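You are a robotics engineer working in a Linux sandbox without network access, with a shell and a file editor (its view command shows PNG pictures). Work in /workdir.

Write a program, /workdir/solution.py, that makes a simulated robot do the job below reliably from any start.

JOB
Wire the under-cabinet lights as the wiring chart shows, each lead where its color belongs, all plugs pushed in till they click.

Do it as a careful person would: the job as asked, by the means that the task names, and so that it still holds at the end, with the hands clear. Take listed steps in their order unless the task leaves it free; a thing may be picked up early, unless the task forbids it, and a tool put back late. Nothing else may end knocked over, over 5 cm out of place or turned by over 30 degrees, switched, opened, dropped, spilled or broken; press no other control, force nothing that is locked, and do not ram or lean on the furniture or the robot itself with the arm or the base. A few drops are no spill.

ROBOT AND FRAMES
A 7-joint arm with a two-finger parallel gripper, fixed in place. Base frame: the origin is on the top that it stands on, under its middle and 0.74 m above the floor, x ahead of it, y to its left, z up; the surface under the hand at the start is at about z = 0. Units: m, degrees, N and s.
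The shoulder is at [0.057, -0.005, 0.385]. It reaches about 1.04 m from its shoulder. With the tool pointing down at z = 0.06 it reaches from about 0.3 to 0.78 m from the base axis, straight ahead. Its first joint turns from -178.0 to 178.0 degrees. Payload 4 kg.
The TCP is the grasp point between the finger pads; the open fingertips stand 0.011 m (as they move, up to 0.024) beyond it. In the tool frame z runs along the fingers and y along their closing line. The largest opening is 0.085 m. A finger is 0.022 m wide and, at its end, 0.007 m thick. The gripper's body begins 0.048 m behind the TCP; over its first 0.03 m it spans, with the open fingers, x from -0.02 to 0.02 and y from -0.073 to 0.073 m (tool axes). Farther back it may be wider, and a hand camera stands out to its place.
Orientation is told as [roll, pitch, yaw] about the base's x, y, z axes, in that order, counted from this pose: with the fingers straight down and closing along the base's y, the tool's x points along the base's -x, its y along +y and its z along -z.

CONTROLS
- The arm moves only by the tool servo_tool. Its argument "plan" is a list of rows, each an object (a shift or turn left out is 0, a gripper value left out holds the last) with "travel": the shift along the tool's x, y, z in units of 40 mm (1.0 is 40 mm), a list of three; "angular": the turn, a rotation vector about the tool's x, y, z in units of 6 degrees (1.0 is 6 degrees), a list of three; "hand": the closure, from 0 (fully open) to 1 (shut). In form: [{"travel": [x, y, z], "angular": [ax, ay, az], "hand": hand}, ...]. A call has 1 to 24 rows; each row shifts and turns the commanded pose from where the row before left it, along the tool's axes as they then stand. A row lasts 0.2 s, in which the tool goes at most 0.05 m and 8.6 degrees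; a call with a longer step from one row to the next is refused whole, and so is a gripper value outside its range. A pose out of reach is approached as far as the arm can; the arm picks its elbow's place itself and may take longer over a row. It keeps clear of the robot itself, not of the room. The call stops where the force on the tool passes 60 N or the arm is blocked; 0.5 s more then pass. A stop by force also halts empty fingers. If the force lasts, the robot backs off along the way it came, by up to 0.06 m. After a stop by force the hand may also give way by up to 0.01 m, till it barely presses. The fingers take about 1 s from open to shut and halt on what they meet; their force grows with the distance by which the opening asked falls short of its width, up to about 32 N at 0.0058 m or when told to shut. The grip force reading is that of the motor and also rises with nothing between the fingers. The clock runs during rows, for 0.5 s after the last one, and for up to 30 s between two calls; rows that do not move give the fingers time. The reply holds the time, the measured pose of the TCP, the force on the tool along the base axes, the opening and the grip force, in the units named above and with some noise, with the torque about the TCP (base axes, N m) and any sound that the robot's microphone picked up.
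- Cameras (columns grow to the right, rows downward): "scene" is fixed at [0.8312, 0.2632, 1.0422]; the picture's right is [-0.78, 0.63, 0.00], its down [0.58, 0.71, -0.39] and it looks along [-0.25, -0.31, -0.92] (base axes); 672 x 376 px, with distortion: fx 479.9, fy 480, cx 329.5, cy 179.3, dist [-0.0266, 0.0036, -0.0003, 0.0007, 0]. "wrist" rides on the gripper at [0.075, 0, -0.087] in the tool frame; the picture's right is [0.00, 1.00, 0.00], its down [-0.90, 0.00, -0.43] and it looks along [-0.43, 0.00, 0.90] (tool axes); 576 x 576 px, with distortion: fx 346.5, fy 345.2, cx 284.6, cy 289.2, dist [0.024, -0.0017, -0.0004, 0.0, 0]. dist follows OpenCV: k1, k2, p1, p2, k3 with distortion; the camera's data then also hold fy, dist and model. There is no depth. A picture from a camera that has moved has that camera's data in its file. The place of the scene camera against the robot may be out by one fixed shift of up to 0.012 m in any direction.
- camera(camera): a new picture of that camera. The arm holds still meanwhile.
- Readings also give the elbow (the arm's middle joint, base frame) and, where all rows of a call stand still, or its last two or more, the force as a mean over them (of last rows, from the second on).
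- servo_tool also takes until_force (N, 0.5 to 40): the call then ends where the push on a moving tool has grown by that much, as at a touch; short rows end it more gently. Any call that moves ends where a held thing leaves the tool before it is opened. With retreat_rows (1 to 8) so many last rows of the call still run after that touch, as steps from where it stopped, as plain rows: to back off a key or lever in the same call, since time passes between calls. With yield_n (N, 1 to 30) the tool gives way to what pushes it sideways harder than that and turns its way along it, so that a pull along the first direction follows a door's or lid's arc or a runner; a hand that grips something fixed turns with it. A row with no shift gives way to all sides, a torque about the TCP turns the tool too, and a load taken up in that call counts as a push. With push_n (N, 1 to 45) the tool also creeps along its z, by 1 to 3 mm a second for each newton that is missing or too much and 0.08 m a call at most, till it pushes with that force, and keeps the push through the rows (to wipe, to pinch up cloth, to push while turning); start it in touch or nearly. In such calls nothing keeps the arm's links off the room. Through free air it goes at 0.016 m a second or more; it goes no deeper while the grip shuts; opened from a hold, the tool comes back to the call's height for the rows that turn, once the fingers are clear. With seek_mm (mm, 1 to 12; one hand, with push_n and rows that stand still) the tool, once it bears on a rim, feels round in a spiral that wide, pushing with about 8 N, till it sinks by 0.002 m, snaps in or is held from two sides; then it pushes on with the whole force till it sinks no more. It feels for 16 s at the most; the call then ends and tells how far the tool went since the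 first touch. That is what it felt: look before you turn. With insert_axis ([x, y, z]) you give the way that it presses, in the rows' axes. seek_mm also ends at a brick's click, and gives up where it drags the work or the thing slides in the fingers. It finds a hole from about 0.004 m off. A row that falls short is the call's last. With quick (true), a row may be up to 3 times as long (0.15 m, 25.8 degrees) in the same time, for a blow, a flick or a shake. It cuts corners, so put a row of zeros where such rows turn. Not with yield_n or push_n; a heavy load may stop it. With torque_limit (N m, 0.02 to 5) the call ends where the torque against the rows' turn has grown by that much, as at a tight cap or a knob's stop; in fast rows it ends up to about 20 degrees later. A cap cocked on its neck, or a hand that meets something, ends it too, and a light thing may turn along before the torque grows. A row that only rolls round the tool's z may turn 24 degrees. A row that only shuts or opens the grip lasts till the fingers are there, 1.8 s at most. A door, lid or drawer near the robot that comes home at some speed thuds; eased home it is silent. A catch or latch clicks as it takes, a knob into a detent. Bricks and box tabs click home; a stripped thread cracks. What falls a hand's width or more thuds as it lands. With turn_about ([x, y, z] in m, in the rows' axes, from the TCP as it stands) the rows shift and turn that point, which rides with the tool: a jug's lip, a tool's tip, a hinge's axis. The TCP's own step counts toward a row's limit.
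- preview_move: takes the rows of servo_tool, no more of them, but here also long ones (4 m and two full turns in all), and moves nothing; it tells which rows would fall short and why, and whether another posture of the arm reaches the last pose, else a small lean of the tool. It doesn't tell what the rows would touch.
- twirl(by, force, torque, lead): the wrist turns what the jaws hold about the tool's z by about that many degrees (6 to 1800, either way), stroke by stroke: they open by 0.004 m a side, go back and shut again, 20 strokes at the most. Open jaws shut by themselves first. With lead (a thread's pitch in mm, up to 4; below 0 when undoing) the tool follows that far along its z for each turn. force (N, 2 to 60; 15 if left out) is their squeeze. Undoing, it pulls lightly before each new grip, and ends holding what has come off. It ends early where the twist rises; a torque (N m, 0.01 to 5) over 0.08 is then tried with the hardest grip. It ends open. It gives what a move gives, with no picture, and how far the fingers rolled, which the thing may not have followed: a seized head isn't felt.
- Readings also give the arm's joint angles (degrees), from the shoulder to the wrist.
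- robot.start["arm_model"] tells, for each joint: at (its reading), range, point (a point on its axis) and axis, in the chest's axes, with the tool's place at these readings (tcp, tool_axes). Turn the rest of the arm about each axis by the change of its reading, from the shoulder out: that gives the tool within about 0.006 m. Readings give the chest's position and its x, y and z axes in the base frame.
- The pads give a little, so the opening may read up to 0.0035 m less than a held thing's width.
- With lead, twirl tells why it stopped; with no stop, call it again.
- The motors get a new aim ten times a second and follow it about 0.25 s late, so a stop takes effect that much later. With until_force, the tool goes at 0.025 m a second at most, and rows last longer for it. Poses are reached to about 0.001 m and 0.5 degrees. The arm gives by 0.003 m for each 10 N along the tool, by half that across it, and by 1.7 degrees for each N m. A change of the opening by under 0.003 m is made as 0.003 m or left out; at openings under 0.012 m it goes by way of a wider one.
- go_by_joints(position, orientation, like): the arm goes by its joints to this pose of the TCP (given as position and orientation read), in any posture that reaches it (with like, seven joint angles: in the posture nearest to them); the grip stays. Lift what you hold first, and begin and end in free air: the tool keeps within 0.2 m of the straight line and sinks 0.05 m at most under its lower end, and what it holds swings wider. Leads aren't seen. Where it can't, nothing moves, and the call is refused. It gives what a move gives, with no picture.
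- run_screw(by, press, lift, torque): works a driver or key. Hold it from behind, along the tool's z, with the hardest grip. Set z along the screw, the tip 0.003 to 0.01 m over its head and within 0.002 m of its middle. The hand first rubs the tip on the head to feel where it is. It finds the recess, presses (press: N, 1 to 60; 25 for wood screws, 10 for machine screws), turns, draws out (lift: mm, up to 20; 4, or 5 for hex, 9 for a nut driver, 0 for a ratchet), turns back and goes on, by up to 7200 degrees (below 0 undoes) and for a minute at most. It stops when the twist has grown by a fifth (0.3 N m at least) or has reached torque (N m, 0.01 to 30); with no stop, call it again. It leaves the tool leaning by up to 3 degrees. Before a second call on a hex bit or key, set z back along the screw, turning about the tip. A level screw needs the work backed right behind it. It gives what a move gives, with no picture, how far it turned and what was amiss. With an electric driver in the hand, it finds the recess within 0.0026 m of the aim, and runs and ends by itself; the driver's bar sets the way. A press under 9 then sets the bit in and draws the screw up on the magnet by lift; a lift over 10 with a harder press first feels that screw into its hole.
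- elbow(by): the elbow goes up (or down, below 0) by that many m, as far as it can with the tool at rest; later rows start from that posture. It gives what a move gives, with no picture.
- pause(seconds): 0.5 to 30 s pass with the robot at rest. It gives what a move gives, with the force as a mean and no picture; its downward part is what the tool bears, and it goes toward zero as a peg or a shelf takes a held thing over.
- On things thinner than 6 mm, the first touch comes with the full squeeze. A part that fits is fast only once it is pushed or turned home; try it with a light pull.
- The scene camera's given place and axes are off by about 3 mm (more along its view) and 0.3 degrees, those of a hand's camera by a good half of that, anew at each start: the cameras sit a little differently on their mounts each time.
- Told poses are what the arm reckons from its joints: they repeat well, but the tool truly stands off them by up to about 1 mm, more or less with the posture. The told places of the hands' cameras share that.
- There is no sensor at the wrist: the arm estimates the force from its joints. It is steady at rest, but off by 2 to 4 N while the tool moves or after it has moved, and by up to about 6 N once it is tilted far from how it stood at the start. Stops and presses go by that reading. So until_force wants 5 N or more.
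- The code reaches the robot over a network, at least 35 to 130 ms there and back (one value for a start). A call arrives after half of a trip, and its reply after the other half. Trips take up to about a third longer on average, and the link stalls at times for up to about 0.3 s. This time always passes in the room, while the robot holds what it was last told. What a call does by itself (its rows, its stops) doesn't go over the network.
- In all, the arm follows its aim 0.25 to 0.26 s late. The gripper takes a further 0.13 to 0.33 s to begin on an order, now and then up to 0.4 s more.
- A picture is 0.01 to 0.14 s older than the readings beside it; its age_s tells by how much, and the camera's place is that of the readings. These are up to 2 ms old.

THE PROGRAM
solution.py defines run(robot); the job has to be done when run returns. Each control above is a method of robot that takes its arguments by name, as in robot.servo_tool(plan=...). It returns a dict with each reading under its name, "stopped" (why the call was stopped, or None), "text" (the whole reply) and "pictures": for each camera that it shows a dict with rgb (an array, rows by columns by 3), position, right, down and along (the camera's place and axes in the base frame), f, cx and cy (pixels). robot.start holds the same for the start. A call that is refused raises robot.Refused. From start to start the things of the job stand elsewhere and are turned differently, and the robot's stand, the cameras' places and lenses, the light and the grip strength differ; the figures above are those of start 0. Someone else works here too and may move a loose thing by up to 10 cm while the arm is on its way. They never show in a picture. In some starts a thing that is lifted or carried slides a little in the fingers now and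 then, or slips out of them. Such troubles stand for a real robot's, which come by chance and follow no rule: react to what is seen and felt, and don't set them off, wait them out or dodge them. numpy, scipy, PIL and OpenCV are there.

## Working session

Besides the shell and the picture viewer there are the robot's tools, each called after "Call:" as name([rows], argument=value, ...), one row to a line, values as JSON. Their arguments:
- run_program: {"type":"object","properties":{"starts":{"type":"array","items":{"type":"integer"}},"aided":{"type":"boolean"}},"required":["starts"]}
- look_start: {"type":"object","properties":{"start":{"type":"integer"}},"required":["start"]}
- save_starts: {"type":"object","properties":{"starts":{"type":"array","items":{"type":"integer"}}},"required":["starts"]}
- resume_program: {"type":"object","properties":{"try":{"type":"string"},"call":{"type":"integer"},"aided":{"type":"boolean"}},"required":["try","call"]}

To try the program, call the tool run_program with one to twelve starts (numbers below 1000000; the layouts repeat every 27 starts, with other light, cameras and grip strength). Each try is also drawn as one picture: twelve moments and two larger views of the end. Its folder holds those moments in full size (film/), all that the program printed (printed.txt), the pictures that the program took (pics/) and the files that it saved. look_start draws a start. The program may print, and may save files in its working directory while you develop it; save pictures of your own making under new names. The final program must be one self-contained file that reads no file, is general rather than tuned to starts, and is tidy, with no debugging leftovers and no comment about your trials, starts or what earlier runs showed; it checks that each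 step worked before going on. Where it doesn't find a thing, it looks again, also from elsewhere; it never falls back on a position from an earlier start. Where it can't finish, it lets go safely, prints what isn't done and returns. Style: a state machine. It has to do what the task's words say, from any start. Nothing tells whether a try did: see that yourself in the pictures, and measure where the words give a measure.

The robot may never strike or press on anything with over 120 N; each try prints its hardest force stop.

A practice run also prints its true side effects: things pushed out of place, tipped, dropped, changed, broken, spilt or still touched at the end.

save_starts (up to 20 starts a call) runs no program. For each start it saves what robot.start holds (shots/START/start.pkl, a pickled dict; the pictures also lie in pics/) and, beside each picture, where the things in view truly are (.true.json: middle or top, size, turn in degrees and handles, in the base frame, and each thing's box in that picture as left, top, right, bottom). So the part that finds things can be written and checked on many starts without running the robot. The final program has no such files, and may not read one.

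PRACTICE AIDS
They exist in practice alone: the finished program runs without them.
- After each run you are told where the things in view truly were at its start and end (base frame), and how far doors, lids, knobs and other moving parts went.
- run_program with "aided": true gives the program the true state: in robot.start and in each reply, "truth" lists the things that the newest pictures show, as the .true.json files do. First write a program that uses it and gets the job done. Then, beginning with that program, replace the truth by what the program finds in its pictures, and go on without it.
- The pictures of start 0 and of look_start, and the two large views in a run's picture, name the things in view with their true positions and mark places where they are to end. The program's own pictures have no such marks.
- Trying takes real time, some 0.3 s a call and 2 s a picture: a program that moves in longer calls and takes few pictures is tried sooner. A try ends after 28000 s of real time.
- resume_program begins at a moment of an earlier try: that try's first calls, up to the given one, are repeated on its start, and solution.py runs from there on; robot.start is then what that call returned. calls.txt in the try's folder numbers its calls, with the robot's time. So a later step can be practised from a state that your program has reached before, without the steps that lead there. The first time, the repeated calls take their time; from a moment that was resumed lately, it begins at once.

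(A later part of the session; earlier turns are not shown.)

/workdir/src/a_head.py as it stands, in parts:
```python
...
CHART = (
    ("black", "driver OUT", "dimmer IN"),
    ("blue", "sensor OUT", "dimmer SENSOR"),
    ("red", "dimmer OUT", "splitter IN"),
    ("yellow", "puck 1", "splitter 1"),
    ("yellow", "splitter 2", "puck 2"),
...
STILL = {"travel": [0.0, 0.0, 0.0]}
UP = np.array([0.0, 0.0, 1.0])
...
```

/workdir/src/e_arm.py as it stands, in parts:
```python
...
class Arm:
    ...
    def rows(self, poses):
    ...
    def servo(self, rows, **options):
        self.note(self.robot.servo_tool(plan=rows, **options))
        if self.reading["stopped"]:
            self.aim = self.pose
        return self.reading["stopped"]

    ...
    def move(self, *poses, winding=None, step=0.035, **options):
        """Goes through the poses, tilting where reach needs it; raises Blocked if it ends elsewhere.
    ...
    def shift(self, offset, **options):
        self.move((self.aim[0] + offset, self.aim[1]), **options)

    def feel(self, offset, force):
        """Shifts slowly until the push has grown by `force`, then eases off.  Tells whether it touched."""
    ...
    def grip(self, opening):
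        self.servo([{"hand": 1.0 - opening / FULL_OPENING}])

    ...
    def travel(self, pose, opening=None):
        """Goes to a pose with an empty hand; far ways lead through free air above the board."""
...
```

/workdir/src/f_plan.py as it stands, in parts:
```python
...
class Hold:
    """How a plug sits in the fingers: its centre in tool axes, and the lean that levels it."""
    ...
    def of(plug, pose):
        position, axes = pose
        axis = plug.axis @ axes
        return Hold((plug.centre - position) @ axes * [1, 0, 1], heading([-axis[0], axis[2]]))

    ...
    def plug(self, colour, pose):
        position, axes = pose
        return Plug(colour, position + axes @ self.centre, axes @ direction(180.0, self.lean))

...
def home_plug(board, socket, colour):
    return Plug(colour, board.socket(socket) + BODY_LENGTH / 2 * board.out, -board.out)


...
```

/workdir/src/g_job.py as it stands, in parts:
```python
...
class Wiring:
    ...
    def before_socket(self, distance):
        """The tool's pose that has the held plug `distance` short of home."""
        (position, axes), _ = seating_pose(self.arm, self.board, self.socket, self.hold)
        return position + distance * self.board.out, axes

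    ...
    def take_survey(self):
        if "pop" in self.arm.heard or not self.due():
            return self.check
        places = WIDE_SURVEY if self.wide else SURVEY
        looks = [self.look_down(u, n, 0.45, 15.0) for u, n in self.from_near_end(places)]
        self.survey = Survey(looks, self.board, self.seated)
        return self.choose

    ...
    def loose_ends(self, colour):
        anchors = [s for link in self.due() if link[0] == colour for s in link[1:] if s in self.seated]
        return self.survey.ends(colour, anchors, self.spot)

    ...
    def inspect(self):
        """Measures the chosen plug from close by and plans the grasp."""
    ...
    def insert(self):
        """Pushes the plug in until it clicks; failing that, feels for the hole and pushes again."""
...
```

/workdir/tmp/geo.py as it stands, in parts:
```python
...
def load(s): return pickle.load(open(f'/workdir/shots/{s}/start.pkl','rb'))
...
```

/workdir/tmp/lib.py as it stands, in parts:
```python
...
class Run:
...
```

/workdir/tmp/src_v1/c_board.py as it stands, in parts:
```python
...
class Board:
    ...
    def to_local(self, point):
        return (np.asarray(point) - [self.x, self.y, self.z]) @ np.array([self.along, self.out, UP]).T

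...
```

```bash
cd /workdir && cat src/f_plan.py src/b_view.py
```

```text
# ---------------------------------------------------------------- grasps and tows

@dataclass
class Hold:
    """How a plug sits in the fingers: its centre in tool axes, and the lean that levels it."""
    centre: np.ndarray
    lean: float

    @staticmethod
    def of(plug, pose):
        position, axes = pose
        axis = plug.axis @ axes
        return Hold((plug.centre - position) @ axes * [1, 0, 1], heading([-axis[0], axis[2]]))

    @property
    def depth(self):
        """How far the fingertips reach past the plug's centre."""
        return FINGER_REACH - self.centre[2]

    def plug(self, colour, pose):
        position, axes = pose
        return Plug(colour, position + axes @ self.centre, axes @ direction(180.0, self.lean))

    def pose(self, centre, yaw, roll=0.0):
        axes = attitude(yaw, self.lean, roll)
        return centre - axes @ self.centre, axes


@dataclass
class Grasp:
    """Where the fingers come down, and how far open.  Shut fingers press instead of gripping."""
    pose: tuple
    opening: float
    cost: float


@functools.cache
def hand_points(opening):
    """Points on the outline of both fingers, in tool axes."""
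    points = []
    for back in np.arange(0.0, FINGER_PROFILE[-1, 0], 0.004):
        width, thickness = (np.interp(back, FINGER_PROFILE[:, 0], FINGER_PROFILE[:, k]) for k in (1, 2))
        points += [(x, side * (opening / 2 + y), FINGER_REACH - back)
                   for x in (-width, 0.0, width) for y in (0.0, thickness / 2, thickness) for side in (-1, 1)]
    return np.array(points)


def board_gap(board, pose, opening):
    """How far the fingers stay from the board and its units."""
    points = board.to_local(pose[0] + hand_points(opening) @ pose[1].T)[:, None]
    return np.maximum(SOLIDS[:, 0::2] - points, points - SOLIDS[:, 1::2]).max(2).min()


def lowest(pose, opening):
    return pose[0][2] + (hand_points(opening) @ pose[1][2]).min()


def crowding(looks, board, pose, inner, opening, levels):
    """The share of the fingers' room that leads take up in all looks, at the worst of some heights."""
    position, axes = pose
    room = position + np.array([(x, side * y, FINGER_REACH) for x in np.linspace(-0.012, 0.012, 9)
                                for y in np.arange(inner, opening / 2 + 0.0085, 0.0015)
                                for side in (-1, 1)]) @ axes.T
    worst = 0.0
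    for level in levels:
        points = room + axes[:, 2] * (board.z + level - room[:, 2:]) / axes[2, 2]
        taken = np.fmin.reduce([look.read(look.clutter, points) for look in looks])
        worst = max(worst, np.mean(taken > 0.6))
    return worst


def home_plug(board, socket, colour):
    return Plug(colour, board.socket(socket) + BODY_LENGTH / 2 * board.out, -board.out)


def seating_pose(arm, board, socket, hold):
    """The tool's pose with the held plug home in a socket, and its cost; none fits if that is infinite.

    The hand rolls about the pin where the wrist would be out of reach or cramped.
    """
    home = board.socket(socket) + BODY_LENGTH / 2 * board.out
    poses = [(roll, hold.pose(home, board.inward_yaw, roll)) for roll in range(-35, 36, 5)]
    options = [((roll / 25) ** 2 + (max(0.0, 0.33 - np.linalg.norm(arm.wrist(*pose))) / 0.05) ** 2, pose)
               for roll, pose in poses]
    for cost, (position, axes) in sorted(options, key=lambda option: option[0]):
        if (all(arm.shortfall(position + n * board.out, axes) == 0 for n in (0.0, 0.03))
                and board_gap(board, (position, axes), RELEASE_OPENING) > 0.001):
            return (position, axes), cost
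    return hold.pose(home, board.inward_yaw), np.inf


def plan_grasp(arm, board, looks, plug, sockets):
    """The best way to take a plug so that it can go into any of the sockets, or None."""
    rise = np.degrees(np.arcsin(plug.axis[2]))
    options = sorted(
        ((lean / 22) ** 2 + (roll / 12) ** 2 + 0.8 * (floor > 0.002) + 0.4 * (opening < 0.025),
         lean, roll, floor, opening)
        for lean in (0, 7, -7, 14, -14, 21) for roll in (0, 8, -8)
        for floor in (0.0015, 0.0048) for opening in (0.025, 0.019))
    best = None
    for cost, lean, roll, floor, opening in options:
        if best and cost >= best.cost:
            break
        axes = attitude(plug.yaw, lean + rise, roll)
        position = plug.centre - axes @ [-0.0015, 0.0, FINGER_REACH - 0.006]
        position += axes[:, 2] * max(0.0, board.z + floor - lowest((position, axes), opening)) / axes[2, 2]
        pose, hold = (position, axes), Hold.of(plug, (position, axes))
        if (hold.depth < 0.0005 or board_gap(board, pose, opening) < 0.001 or abs(arm.winding_at(*pose)) > 176.0
                or any(arm.shortfall(position + z * UP, axes) for z in (0.0, 0.02))):
            continue
        levels = (0.003,) * (floor < 0.004) + (0.012, 0.022, 0.032) * (len(looks) > 1)
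        crowd = crowding(looks, board, pose, BODY_WIDTH / 2 + 0.0035, opening, levels)
        cost += 20.0 * crowd + max(seating_pose(arm, board, socket, hold)[1] for socket in sockets)
        if crowd < 0.08 and cost < (best.cost if best else np.inf):
            best = Grasp(pose, opening, cost)
    return best


def plan_cable_grasp(arm, survey, end):
    """The best place to pinch a plug's cable or, close to the board, to press on it; or None."""
    board, course, options = survey.board, end.course, []
    for index in range(4, min(len(course) - 8, 42)):
        point = course[index]
        yaw = heading(course[index - 2] - course[index + 2])
        ways = [(yaw, PINCH_OPENING, point), (yaw + 180.0, PINCH_OPENING, point)]
        ways += [(board.inward_yaw, 0.0, point + n * board.out) for n in (0.0, 0.004, 0.007)]
        for yaw, opening, tips in ways:
            axes = attitude(yaw)
            position, axes = arm.within_reach(tips - FINGER_REACH * axes[:, 2], axes, tips)
            tilt = np.degrees(np.arccos(min(1.0, -axes[2, 2])))
            position = position + UP * (board.z + (0.0 if opening else CABLE_WIDTH) - lowest((position, axes), opening))
            if tilt > (10.0 if opening else 4.0) or board_gap(board, (position, axes), opening) < 0.001:
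                continue
            under = tips + patch(range(-12, 13, 4), range(-15, 16, 3) if opening else (-7, 0, 7)) @ axes.T
            cost = (0.05 * index + 0.05 * tilt + abs(arm.winding_at(position, axes)) / 600
                    + 8.0 * np.mean(survey.room(end, under) < 0.002)
                    + (0.0 if opening else 0.7 + 60.0 * np.linalg.norm(tips - point)))
            options.append(Grasp((position, axes), opening, cost))
    return min(options, key=lambda grasp: grasp.cost, default=None)


def start_winding(arm, board, socket, centre, sweep):
    """The last joint's angle at a plug from which turning it by `sweep` brings it to its socket."""
    home = board.socket(socket)
    swing = wrap(heading(home - arm.shoulder) - heading(centre - arm.shoulder))
    return arm.winding_at(home, attitude(board.inward_yaw)) - sweep + swing


def loop_sweep(anchor, socket, bend):
    """The turn of a lead's second plug that makes an open loop of a cable that bends by `bend`."""
    return np.copysign(180.0, SOCKETS[socket] - SOCKETS[anchor]) - bend


def plan_lay(arm, survey, end, sockets):
    """Where to lay a lead's far plug: the socket to begin with, the way's slant from it and the spot."""
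    board, options = survey.board, []
    for (first, second), slant in itertools.product((sockets, sockets[::-1]), range(-58, 59, 2)):
        way = turn("z", slant) @ board.out
        spot = board.to_base([SOCKETS[first], 0.0, BODY_WIDTH / 2]) + 0.33 * way
        sweep = loop_sweep(first, second, 1.4 * slant)
        room = survey.room(end, spot + np.outer((-0.025, 0.0, 0.02), way)).min()
        cost = (((abs(sweep) - 135.0) / 50.0) ** 2 + (max(0.0, 0.07 - room) / 0.03) ** 2 + 40.0 * arm.strain(spot)
                + 0.05 * max(0.0, abs(start_winding(arm, board, second, spot, sweep)) - 140.0)
                + 100.0 * max(0.0, abs(board.to_local(spot)[0] - 0.02) - 0.38))
        options.append((cost, first, slant, spot))
    return min(options, key=lambda option: option[0])[1:]


def plan_shift(arm, survey, end, pivot, stiff):
    """The shift of the `pivot`, a point of a lead, that brings its plug to a free spot in easy reach.

    Only a `stiff` hold can push the plug ahead of it.
    """
    board, plug = survey.board, end.plug
    u, n = np.mgrid[-0.46:0.41:0.0125, 0.065:0.30:0.0125].reshape(2, -1)
    centres = board.to_base(np.c_[u, n, np.full(len(u), BODY_WIDTH / 2)])
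    shifts = (centres - plug.centre) * [1, 1, 0]
    length = np.linalg.norm(shifts, axis=1)
    cost = (50.0 * np.clip(0.035 - survey.room(end, centres), 0, None)
            + 100.0 * (arm.strain(centres) + arm.strain(pivot + shifts))
            + 6.0 * length + 30.0 * np.clip(0.04 - length, 0, None))
    if not stiff:
        cost += 25.0 * np.clip(shifts @ unit(plug.tail - pivot), 0, None)
    return shifts[cost.argmin()]

# ---------------------------------------------------------------- pictures

class View:
    """A picture with its camera.  `mount` corrects the camera's seat: shift, turn."""

    def __init__(self, picture, mount=np.zeros(6)):
        self.picture = picture
        self.rgb = picture["rgb"]
        told = np.array([picture["right"], picture["down"], picture["along"]], float)
        self.origin = np.asarray(picture["position"], float) + mount[:3] @ told
        self.axes = Rotation.from_rotvec(mount[3:]).as_matrix() @ told
        self.focal = np.array([picture["f"], picture.get("fy", picture["f"])])
        self.middle = np.array([picture["cx"], picture["cy"]])
        self.dist = np.array(picture.get("dist", np.zeros(5)), float)

    def project(self, points):
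        """Pixels of points; those that cannot be in the picture land far outside."""
        c = (np.asarray(points) - self.origin) @ self.axes.T
        depth = np.maximum(c[..., 2], 1e-3)
        x, y = c[..., 0] / depth, c[..., 1] / depth
        k1, k2, p1, p2 = self.dist[:4]
        r2 = x * x + y * y
        gain = 1 + r2 * (k1 + k2 * r2)
        flat = np.stack([x * gain + 2 * p1 * x * y + p2 * (r2 + 2 * x * x),
                         y * gain + p1 * (r2 + 2 * y * y) + 2 * p2 * x * y], -1)
        return np.where((r2 < 3)[..., None], flat * self.focal + self.middle, -1e3)

    def rays(self, pixels):
        matrix = np.array([[self.focal[0], 0, self.middle[0]],
                           [0, self.focal[1], self.middle[1]], [0, 0, 1]])
        flat = cv2.undistortPoints(np.asarray(pixels, float).reshape(-1, 1, 2), matrix, self.dist)
        return unit(np.c_[flat[:, 0], np.ones(len(flat))] @ self.axes)

    def on_level(self, pixels, z):
        rays = self.rays(pixels)
        return self.origin + rays * ((z - self.origin[2]) / np.minimum(rays[:, 2], -1e-3))[:, None]

    def sample(self, image, points, outside=0.0):
        """Values of `image` where the points appear."""
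        pixels = self.project(points).astype(np.float32)
        flat = pixels.reshape(-1, 2)
        padded = np.resize(flat, (-(-len(flat) // 1024), 1024, 2))
        values = cv2.remap(image, padded, None, cv2.INTER_LINEAR, borderValue=(outside,) * 4)
        values = values.reshape((-1,) + image.shape[2:])[:len(flat)]
        return values.reshape(pixels.shape[:-1] + image.shape[2:])
```

```bash
cd /workdir && ls shots/12 shots/12/pics && python - <<'E'
import json
t=json.load(open('/workdir/shots/12/pics/'+sorted(f for f in __import__('os').listdir('/workdir/shots/12/pics') if 'true' in f and 'scene' in f)[0]))
print(json.dumps(t)[:3500])
E
cat runs/020_start12/printed.txt | head -30
```

```text
shots/12:
pics
start.pkl

shots/12/pics:
000_scene.json
000_scene.png
000_scene.true.json
000_wrist.json
000_wrist.png
000_wrist.true.json
{"time_s": 0.0, "things": [{"name": "black lead", "centre": [0.656, -0.295, 0.003], "corners": [[0.769, -0.388, 0.006], [0.769, -0.388, 0.006], [0.543, -0.203, 0.006], [0.543, -0.203, 0.006]], "top_z": 0.006, "box": [173, 237, 276, 316]}, {"name": "black plug", "centre": [0.785, -0.401, 0.007], "size": [0.013, 0.013, 0.046], "yaw": -153.0, "tilt": 90, "foot_top_z": [0.0, 0.013], "box": [147, 312, 174, 332]}, {"name": "black plug", "centre": [0.527, -0.19, 0.007], "size": [0.013, 0.013, 0.046], "yaw": -160.0, "tilt": 90, "foot_top_z": [0.0, 0.013], "box": [274, 229, 287, 239]}, {"name": "blue lead", "centre": [0.665, -0.12, 0.003], "corners": [[0.79, -0.196, 0.006], [0.79, -0.196, 0.006], [0.541, -0.044, 0.006], [0.541, -0.044, 0.006]], "top_z": 0.006, "box": [313, 228, 356, 302]}, {"name": "blue plug", "centre": [0.81, -0.208, 0.007], "size": [0.013, 0.013, 0.05], "yaw": -161.0, "tilt": 90, "foot_top_z": [0.0, 0.013], "box": [300, 300,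 313, 321]}, {"name": "blue plug", "centre": [0.521, -0.032, 0.007], "size": [0.013, 0.013, 0.05], "yaw": -170.0, "tilt": 90, "foot_top_z": [0.0, 0.013], "box": [353, 219, 362, 230]}, {"name": "red lead", "centre": [0.563, -0.14, 0.003], "corners": [[0.696, -0.199, 0.006], [0.696, -0.199, 0.006], [0.429, -0.082, 0.006], [0.429, -0.082, 0.006]], "top_z": 0.006, "box": [296, 212, 323, 274]}, {"name": "red plug", "centre": [0.715, -0.207, 0.007], "size": [0.013, 0.013, 0.046], "yaw": -144.0, "tilt": 90, "foot_top_z": [0.0, 0.013], "box": [287, 271, 298, 288]}, {"name": "red plug", "centre": [0.41, -0.073, 0.007], "size": [0.013, 0.013, 0.046], "yaw": -133.0, "tilt": 90, "foot_top_z": [0.0, 0.013], "box": [319, 204, 327, 213]}, {"name": "yellow lead", "centre": [0.305, 0.063, 0.003], "corners": [[0.421, -0.026, 0.006], [0.421, -0.026, 0.006], [0.189, 0.151, 0.006], [0.189, 0.151, 0.006]], "top_z": 0.006, "box": [346, 175, 381, 207]}, {"name": "yellow plug", "centre": [0.438, -0.039, 0.007], "size": [0.013, 0.013, 0.046], "yaw": 74.0, "tilt": 90, "foot_top_z": [0.0, 0.013], "box": [337, 207, 347, 216]}, {"name": "yellow plug", "centre": [0.173, 0.164, 0.007], "size": [0.013, 0.013, 0.046], "yaw": 72.0, "tilt": 90, "foot_top_z": [0.0, 0.013], "box": [380, 170, 386, 177]}, {"name": "yellow lead", "centre": [0.449, 0.159, 0.003], "corners": [[0.55, 0.054, 0.006], [0.55, 0.054, 0.006], [0.348, 0.265, 0.006], [0.348, 0.265, 0.006]], "top_z": 0.006, "box": [403, 188, 448, 224]}, {"name": "yellow plug", "centre": [0.564, 0.039, 0.007], "size": [0.013, 0.013, 0.046], "yaw": 68.0, "tilt": 90, "foot_top_z": [0.0, 0.013], "box": [393, 223, 404, 234]}, {"name": "yellow plug", "centre": [0.334, 0.28, 0.007], "size": [0.013, 0.013, 0.046], "yaw": 63.0, "tilt": 90, "foot_top_z": [0.0, 0.013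], "box": [445, 183, 453, 189]}, {"name": "yellow lead", "centre": [0.372, 0.176, 0.003], "corners": [[0.479, 0.078, 0.006], [0.479, 0.078, 0.006], [0.264, 0.275, 0.006], [0.264, 0.275, 0.006]], "top_z": 0.006, "box": [399, 178, 435, 212]}]}
Not done: the blue lead from sensor OUT to dimmer SENSOR.
seated 10 calls 845 t 1863.5 mishaps 0 seeks 14 refused 0 pops 2 {'insert>put_down': 14, 'put_down>take_survey': 14, 'inspect>take_survey': 10, 'choose_second_end>unplug': 2, 'unplug>lift': 2, 'choose>tow': 2, 'choose>check': 1}
```

```bash
cd /workdir && ls -t tmp | head -40; cat build.sh; f=$(ls -t tmp/x*.py | head -1); echo $f; cat $f; python - <<'E'
import sys; sys.path.insert(0,'tmp')
from lib import *
r=Run('020_start12'); print(r.B, r.mount)
for s in r.states:
    if s[0]=='take' and 140<s[1]<400: print(s[1],s[3]['hold'],s[3]['socket'])
E
```

```text
ins.py
a.png
hv.py
lib.py
dev.py
cv.py
v10.py
ed.py
v9.py
iv.py
jj.py
sv.py
lg.sh
src_v1
pp.py
v8.py
v5.py
x3.py
x2.py
x1.py
v7.py
v6.py
v4.py
v3.py
v2.py
v1.py
t2.py
collect.py
boards.pkl
t1.py
base.py
r3.py
r2.py
b0.pkl
tri.py
rect.py
m.py
geo.py
wr2.png
sc2.png
#!/bin/bash
cd /workdir
cat src/[a-g]_*.py > solution.py
if [ "$1" != final ]; then cat tmp/dev.py $1 >> solution.py; fi
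python -c "import ast;ast.parse(open('/workdir/solution.py').read())"
tmp/x3.py
def experiment(w):
    arm=w.arm; w.find_board(); w.calibrate(); w.take_survey(); board=w.board
    def path_of(colour,k=0):
        p=sorted(w.survey.plugs(colour),key=lambda p:board.to_local(p.centre)[0])[k]
        pa=w.survey.trace(p).open_ended(); return p,np.c_[pa,np.full(len(pa),board.z)]
    def tipped(point,A,floor,op):
        P=point-A@[0,0,FINGER_REACH]; P[2]+=board.z+floor-lowest((P,A),op); return P
    def show(c): print('  ',c,[np.round(board.to_local(p.centre)[:2]*1000) for p in w.survey.plugs(c)])
    # (a) press on the red cable and drag across
    p,path=path_of('red'); show('red')
    A=attitude(board.inward_yaw); P=tipped(path[8],A,0.004,0.0)
    arm.travel((P+0.02*UP,A),opening=0.0); arm.feel(-0.026*UP,6); arm.shift(-0.002*UP); F=arm.reading['wrist_force']
    arm.shift(0.05*board.out,step=0.006); print('a',F,arm.reading['wrist_force'],lowest(arm.pose,0)); w.look(); arm.shift(0.05*UP)
    # (d) hook behind the blue cable
    p,path=path_of('blue',-1); loc=board.to_local(path); k=int(np.argmax(loc[:35,1])); print('hook at',k,loc[k]*1000); show('blue')
    for roll in (20,-20):
        A=attitude(board.yaw,0,roll)
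        if A[:,2]@board.out<0: break
    P=tipped(board.to_base([loc[k,0],0.014,0]),A,0.001,0.0); print('gap',board_gap(board,(P,A),0.0))
    arm.travel((P-0.03*A[:,2],A),opening=0.0); t=arm.feel(0.033*A[:,2],6); print('d',t,lowest(arm.pose,0),arm.reading['wrist_force']); w.look()
    arm.shift(0.07*board.out+0.0005*UP,step=0.008); w.look(); arm.shift(0.05*UP)
    w.take_survey(); show('red'); show('blue')
    # (c) pinch the yellow cable and tow
    p,path=path_of('yellow',-1); show('yellow'); yaw=heading(path[5]-path[9])
    A=attitude(yaw); P=tipped(path[7],A,0.0,0.016)
    arm.travel((P+0.02*UP,A),opening=0.016); t=arm.feel(-0.024*UP,6); arm.shift(0.0008*UP); arm.grip(0.0)
    print('c',t,lowest(arm.pose,0),arm.opening,arm.reading['wrist_force']); arm.shift(0.02*UP); w.look(); arm.shift(0.06*board.out-0.05*board.along,step=0.015); print(arm.opening); arm.shift(-0.016*UP); arm.grip(0.016); arm.shift(0.05*UP)
    # (b) press on a plug and drag along it
    p,path=path_of('black',0); show('black')
    A=attitude(p.yaw); P=tipped(p.centre,A,0.013,0.0)
    arm.travel((P+0.02*UP,A),opening=0.0); arm.feel(-0.026*UP,6); arm.shift(-0.002*UP); F=arm.reading['wrist_force']
    arm.shift(0.03*p.axis,step=0.006); print('b',F,arm.reading['wrist_force']); arm.shift(0.05*UP)
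    w.take_survey(); show('yellow'); show('black')
Board(x=np.float64(0.43806437801472226), y=np.float64(-0.11968274970720315), yaw=np.float64(135.0618465762615), z=np.float64(-0.00039515453311909503)) [-0.0003 -0.0011  0.0034 -0.002  -0.0016  0.0002]
157 {'centre': array([-0.0015,  0.    ,  0.0188]), 'lean': 0.025068390818117497} sensor OUT
185 {'centre': array([-0.0016,  0.    ,  0.0188]), 'lean': 0.016550006920813255} sensor OUT
213 {'centre': array([-0.0017, -0.    ,  0.0212]), 'lean': 13.705002939069097} sensor OUT
237 {'centre': array([-0.0012, -0.    ,  0.0217]), 'lean': 13.901960481910635} puck 2
268 {'centre': array([-0.0021,  0.    ,  0.0235]), 'lean': 20.80414776279399} puck 2
291 {'centre': array([-0.0013, -0.    ,  0.0225]), 'lean': 21.098531836267323} puck 3
323 {'centre': array([-0.0007,  0.    ,  0.0184]), 'lean': 0.20094773791504028} puck 3
346 {'centre': array([-0.0014,  0.    ,  0.019 ]), 'lean': -0.1874913397536986} dimmer SENSOR
375 {'centre': array([-0.0018,  0.    ,  0.0202]), 'lean': 0.020411539837112157} dimmer SENSOR
```

```bash
cd /workdir && cat > tmp/x4.py <<'E'
def experiment(w):
    arm=w.arm; w.board=board=Board(0.43806437801472226,-0.11968274970720315,135.0618465762615,-0.000395); w.mount=np.array([-0.0003,-0.0011,0.0034,-0.002,-0.0016,0.0002])
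    w.hold=Hold(np.array([-0.0015,0,0.0188]),0.025); w.socket='sensor OUT'; w.link=CHART[1]
    L=np.array([board.along,board.out,UP])
    home=w.before_socket(0.0)
    def show(tag):
        r=arm.reading; P,A=arm.pose
        rot=np.degrees(Rotation.from_matrix(A@home[1].T).as_rotvec())
        print(tag,'aim',np.round(L@(arm.aim[0]-home[0])*1000,1),'pos',np.round(L@(P-home[0])*1000,1),'rot',np.round(L@rot,1),'F',np.round(L@r['wrist_force'],1),'T',np.round(L@r['wrist_torque'],2),r.get('heard',''))
    def truth():
        r=w.robot.camera(camera='wrist')
        for t in r['truth']['things'] if isinstance(r['truth'],dict) else r['truth']:
            if t['name']=='blue plug' and t['centre'][2]>0.02: print('   truth',np.round(board.to_local(t['centre'])*1000,1),t['yaw'],t['tilt'],t['foot_top_z'])
    arm.move(w.before_socket(0.019),step=0.004); truth()
    for d in np.arange(0.016,-0.012,-0.002):
        p=w.before_socket(d); arm.servo(arm.rows([p])+[STILL]*3); arm.aim=p; show(f'{d*1000:.0f}')
        if arm.heard or np.linalg.norm(arm.reading['wrist_force'])>42: break
    truth()
E
./build.sh tmp/x4.py
```

```text
(no output)
```

Call:
resume_program(try="runs/020_start12", call=160, aided=true)

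```text
start 12: the program ran to its end; ended at 388 s after 17 calls; force stops 0; side effects: light signal a is still touched; picture: runs/021_start12/film.png
truly, at the start (base frame, m): black lead middle [0.656, -0.295, 0.003]; black plug middle [0.785, -0.401, 0.007], turned -153.0 degrees; black plug middle [0.527, -0.19, 0.007], turned -160.0 degrees; blue lead middle [0.665, -0.12, 0.003]; blue plug middle [0.81, -0.208, 0.007], turned -161.0 degrees; blue plug middle [0.521, -0.032, 0.007], turned -170.0 degrees; red lead middle [0.563, -0.14, 0.003]; red plug middle [0.715, -0.207, 0.007], turned -144.0 degrees; red plug middle [0.41, -0.073, 0.007], turned -133.0 degrees; yellow lead middle [0.305, 0.063, 0.003]; yellow plug middle [0.438, -0.039, 0.007], turned 74.0 degrees; yellow plug middle [0.173, 0.164, 0.007], turned 72.0 degrees; yellow lead middle [0.449, 0.159, 0.003]; yellow plug middle [0.564, 0.039, 0.007], turned 68.0 degrees; yellow plug middle [0.334, 0.28, 0.007], turned 63.0 degrees; yellow lead middle [0.372, 0.176, 0.003]
truly, at the end (base frame, m): black lead middle [0.656, -0.295, 0.003]; black plug middle [0.785, -0.401, 0.007], turned -153.0 degrees; black plug middle [0.527, -0.19, 0.007], turned -160.0 degrees; blue lead middle [0.67, -0.116, 0.012]; blue plug middle [0.61, -0.266, 0.034], turned 41.0 degrees; blue plug middle [0.686, 0.051, 0.007], turned 13.0 degrees; red lead middle [0.501, -0.049, 0.018]; red plug middle [0.504, -0.167, 0.032], turned 109.0 degrees; red plug middle [0.391, -0.054, 0.032], turned -137.0 degrees; yellow lead middle [0.474, -0.019, 0.016]; yellow plug middle [0.448, -0.111, 0.032], turned 1.0 degrees; yellow plug middle [0.363, -0.026, 0.033], turned -63.0 degrees; yellow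 lead middle [0.449, 0.159, 0.003]; yellow plug middle [0.564, 0.039, 0.007], turned 6.0 degrees; yellow plug middle [0.334, 0.28, 0.007], turned 44.0 degrees; yellow lead middle [0.372, 0.176, 0.003]
   truth [-225.1   30.6   33.4] 43.0 86 [0.025, 0.041]
16 aim [ 0. 16.  0.] pos [-0.5 16.9 -0.2] rot [-0.1 -0.2  0.1] F [ 1.1 -1.1 -1.1] T [-0.28 -0.32 -0.05] 
14 aim [-0. 14.  0.] pos [-0.5 14.5 -0.1] rot [-0.1 -0.2  0.1] F [ 1.7 -1.3 -1.2] T [-0.26 -0.36  0.01] 
12 aim [-0. 12.  0.] pos [-0.1 13.3 -0.2] rot [-0.1 -0.2  0.1] F [ 1.3 -1.2 -0.6] T [-0.25 -0.33 -0.07] 
10 aim [ 0. 10.  0.] pos [-0.4 11.8  0.7] rot [-0.1 -0.2  0.1] F [2.1 1.3 1.8] T [-0.27 -0.38 -0.11] 
8 aim [-0.  8.  0.] pos [ 0.  10.6  0.7] rot [-0.1 -0.2  0.2] F [1.8 2.5 2.1] T [-0.31 -0.34 -0.07] 
6 aim [-0.  6.  0.] pos [0.1 9.7 0.9] rot [-0.2 -0.3  0.2] F [0.8 3.6 1.2] T [-0.37 -0.28  0.01] 
4 aim [0. 4. 0.] pos [0.1 9.  0.9] rot [-0.4 -0.2  0.3] F [1.  5.1 1.1] T [-0.41 -0.28  0.  ] 
2 aim [-0.  2.  0.] pos [0.1 6.6 0.7] rot [-0.3 -0.2  0.3] F [1.3 5.4 0.6] T [-0.31 -0.28  0.04] 
0 aim [0. 0. 0.] pos [0.2 6.5 0.7] rot [-0.4 -0.3  0.4] F [0.3 7.1 0.2] T [-0.32 -0.3   0.05] 
-2 aim [ 0. -2.  0.] pos [0.2 6.5 0.7] rot [-0.5 -0.4  0.5] F [-0.   9.5 -0.5] T [-0.42 -0.33  0.1 ] 
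-4 aim [-0. -4.  0.] pos [0.1 6.5 0.8] rot [-0.6 -0.3  0.5] F [ 1.2 11.2 -0.2] T [-0.41 -0.31  0.05] 
-6 aim [ 0. -6.  0.] pos [0.2 6.4 0.8] rot [-0.7 -0.4  0.5] F [ 0.4 12.7 -0.8] T [-0.45 -0.31  0.06] 
-8 aim [ 0. -8.  0.] pos [0.2 6.3 0.9] rot [-0.9 -0.4  0.6] F [ 0.3 15.3 -1.2] T [-0.49 -0.34  0.09] 
-10 aim [ -0. -10.   0.] pos [0.3 6.3 1. ] rot [-1.2 -0.4  0.7] F [-0.2 17.7 -1.7] T [-0.57 -0.33  0.09] 
   truth [-225.1   17.9   34.4] 41.0 85 [0.025, 0.042]
seated 0 calls 17 t 388.2 mishaps 0 seeks 0 refused 0 pops 0 {}
```

```bash
cd /workdir && cat > tmp/x5.py <<'E'
def experiment(w):
    arm=w.arm; w.board=board=Board(0.43806437801472226,-0.11968274970720315,135.0618465762615,-0.000395); w.mount=np.array([-0.0003,-0.0011,0.0034,-0.002,-0.0016,0.0002])
    for s,c in (('puck 1','yellow'),('splitter 1','yellow'),('dimmer OUT','red'),('splitter IN','red')): w.seated[s]=home_plug(board,s,c)
    w.take_survey(); w.link=CHART[1]; w.socket='sensor OUT'
    w.end=min(w.loose_ends('blue'),key=lambda e:np.linalg.norm(board.to_local(e.plug.centre)[:2]-[-0.198,0.089])); w.on_top=True
    def truth(tag):
        r=w.robot.camera(camera='wrist'); P,A=arm.pose
        for t in r['truth']['things'] if isinstance(r['truth'],dict) else r['truth']:
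            if t['name']=='blue plug' and np.linalg.norm(t['centre']-P)<0.25: print(tag,np.round((t['centre']-P)@A*1000,1),'tilt',t.get('tilt'),t.get('foot_top_z'),'tool',np.round(np.degrees(np.arcsin(-A[2,0])),1),'op',arm.opening)
    w.inspect(); truth('seen')
    position, axes = w.grasp.pose
    arm.travel((position - 0.05 * axes[:, 2], axes), w.grasp.opening)
    arm.shift(0.032 * axes[:, 2])
    arm.feel(0.018 * axes[:, 2], 8.0); truth('down')
    arm.grip(0.0); truth('grip'); w.hold=Hold.of(w.end.plug,arm.pose)
    arm.shift(0.01*UP); truth('up 10')
    arm.shift(0.02*UP); truth('up 30')
    arm.shift(0.02*UP); truth('up 50')
    arm.move(w.before_socket(0.03),step=0.02); truth('ready')
    for k in range(2): w.robot.pause(seconds=5); truth('wait')
E
./build.sh tmp/x5.py; grep -n "^> take_survey" -A2 runs/020_start12/log.txt | grep call | sed -n 6,7p | cut -c1-100
```

```text
101-    pic 19 call 68 
138-    call 91 servo_tool 10 {} t 207.9 pos [0.6409, -0.2003, 0.3502] F [-2.6, 0.5, -0.4] op 0.024 
```

```bash
cd /workdir && awk '/^> put_down/{c++} c==1{print} /^< put_down/{if(c==1)exit}' runs/020_start12/log.txt | cut -c1-130
```

```text
> put_down
    call 140 servo_tool 4 {} t 334.3 pos [0.6436, -0.232, 0.0532] F [-0.8, -2.4, -0.9] op 0.0132 j [-16, 68, 3, 58, 8, 58, 57]  
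    call 141 servo_tool 4 {} t 335.7 pos [0.6442, -0.1917, 0.055] F [-0.8, 0.2, -1.6] op 0.0132 j [-12, 66, 3, 61, 8, 57, 53]  
    call 142 servo_tool 14 {'until_force': 6.0} t 339.8 pos [0.6443, -0.193, 0.0281] F [-0.1, -0.1, 3.4] op 0.0132 j [-12, 69, 3, 
    call 143 servo_tool 1 {} t 341.8 pos [0.6443, -0.193, 0.0282] F [-1.0, -0.7, 0.2] op 0.024 j [-12, 69, 3, 60, 8, 55, 53]  
    call 144 servo_tool 3 {} t 342.9 pos [0.6485, -0.1879, 0.0671] F [-2.3, 0.1, 0.9] op 0.024 j [-12, 66, 3, 60, 8, 58, 53]  
< put_down  => take_survey cpu 0.0
```

Call:
resume_program(try="runs/020_start12", call=144, aided=true)

```text
start 12: the program ran to its end; ended at 379 s after 28 calls; force stops 0; side effects: light signal a is still touched; picture: runs/022_start12/film.png
truly, at the start (base frame, m): black lead middle [0.656, -0.295, 0.003]; black plug middle [0.785, -0.401, 0.007], turned -153.0 degrees; black plug middle [0.527, -0.19, 0.007], turned -160.0 degrees; blue lead middle [0.665, -0.12, 0.003]; blue plug middle [0.81, -0.208, 0.007], turned -161.0 degrees; blue plug middle [0.521, -0.032, 0.007], turned -170.0 degrees; red lead middle [0.563, -0.14, 0.003]; red plug middle [0.715, -0.207, 0.007], turned -144.0 degrees; red plug middle [0.41, -0.073, 0.007], turned -133.0 degrees; yellow lead middle [0.305, 0.063, 0.003]; yellow plug middle [0.438, -0.039, 0.007], turned 74.0 degrees; yellow plug middle [0.173, 0.164, 0.007], turned 72.0 degrees; yellow lead middle [0.449, 0.159, 0.003]; yellow plug middle [0.564, 0.039, 0.007], turned 68.0 degrees; yellow plug middle [0.334, 0.28, 0.007], turned 63.0 degrees; yellow lead middle [0.372, 0.176, 0.003]
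truly, at the end (base frame, m): black lead middle [0.656, -0.295, 0.003]; black plug middle [0.785, -0.401, 0.007], turned -153.0 degrees; black plug middle [0.527, -0.19, 0.007], turned -160.0 degrees; blue lead middle [0.68, -0.098, 0.011]; blue plug middle [0.627, -0.25, 0.033], turned 53.0 degrees; blue plug middle [0.684, 0.07, 0.007], turned 12.0 degrees; red lead middle [0.501, -0.049, 0.018]; red plug middle [0.504, -0.167, 0.032], turned 109.0 degrees; red plug middle [0.391, -0.054, 0.032], turned -137.0 degrees; yellow lead middle [0.474, -0.019, 0.016]; yellow plug middle [0.448, -0.111, 0.032], turned 1.0 degrees; yellow plug middle [0.363, -0.026, 0.033], turned -63.0 degrees; yellow lead middle [0.449, 0.159, 0.003]; yellow plug middle [0.564, 0.039, 0.007], turned 6.0 degrees; yellow plug middle [0.334, 0.28, 0.007], turned 44.0 degrees; yellow lead middle [0.372, 0.176, 0.003]
seen [23.5  1.5 97.5] tilt 86 [-0.001, 0.016] tool 0.1 op 0.024
down [-3.5  0.7 18.6] tilt 86 [-0.001, 0.016] tool 0.0 op 0.024
grip [-3.4  0.8 18.3] tilt 87 [-0.001, 0.015] tool 0.0 op 0.0132
up 10 [-4.   0.2 18.4] tilt 87 [0.009, 0.025] tool 0.0 op 0.0132
up 30 [-3.9  0.4 18.3] tilt 87 [0.029, 0.045] tool 0.0 op 0.0132
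up 50 [-4.   0.2 17.6] tilt 87 [0.05, 0.066] tool 0.0 op 0.0132
ready [-3.8  0.4 18.2] tilt 87 [0.025, 0.041] tool -0.0 op 0.0132
wait [-3.8  0.4 18.2] tilt 87 [0.026, 0.041] tool -0.0 op 0.0132
wait [-3.8  0.4 18.2] tilt 87 [0.026, 0.041] tool -0.0 op 0.0132
seated 4 calls 28 t 367.5 mishaps 0 seeks 0 refused 0 pops 0 {}
```

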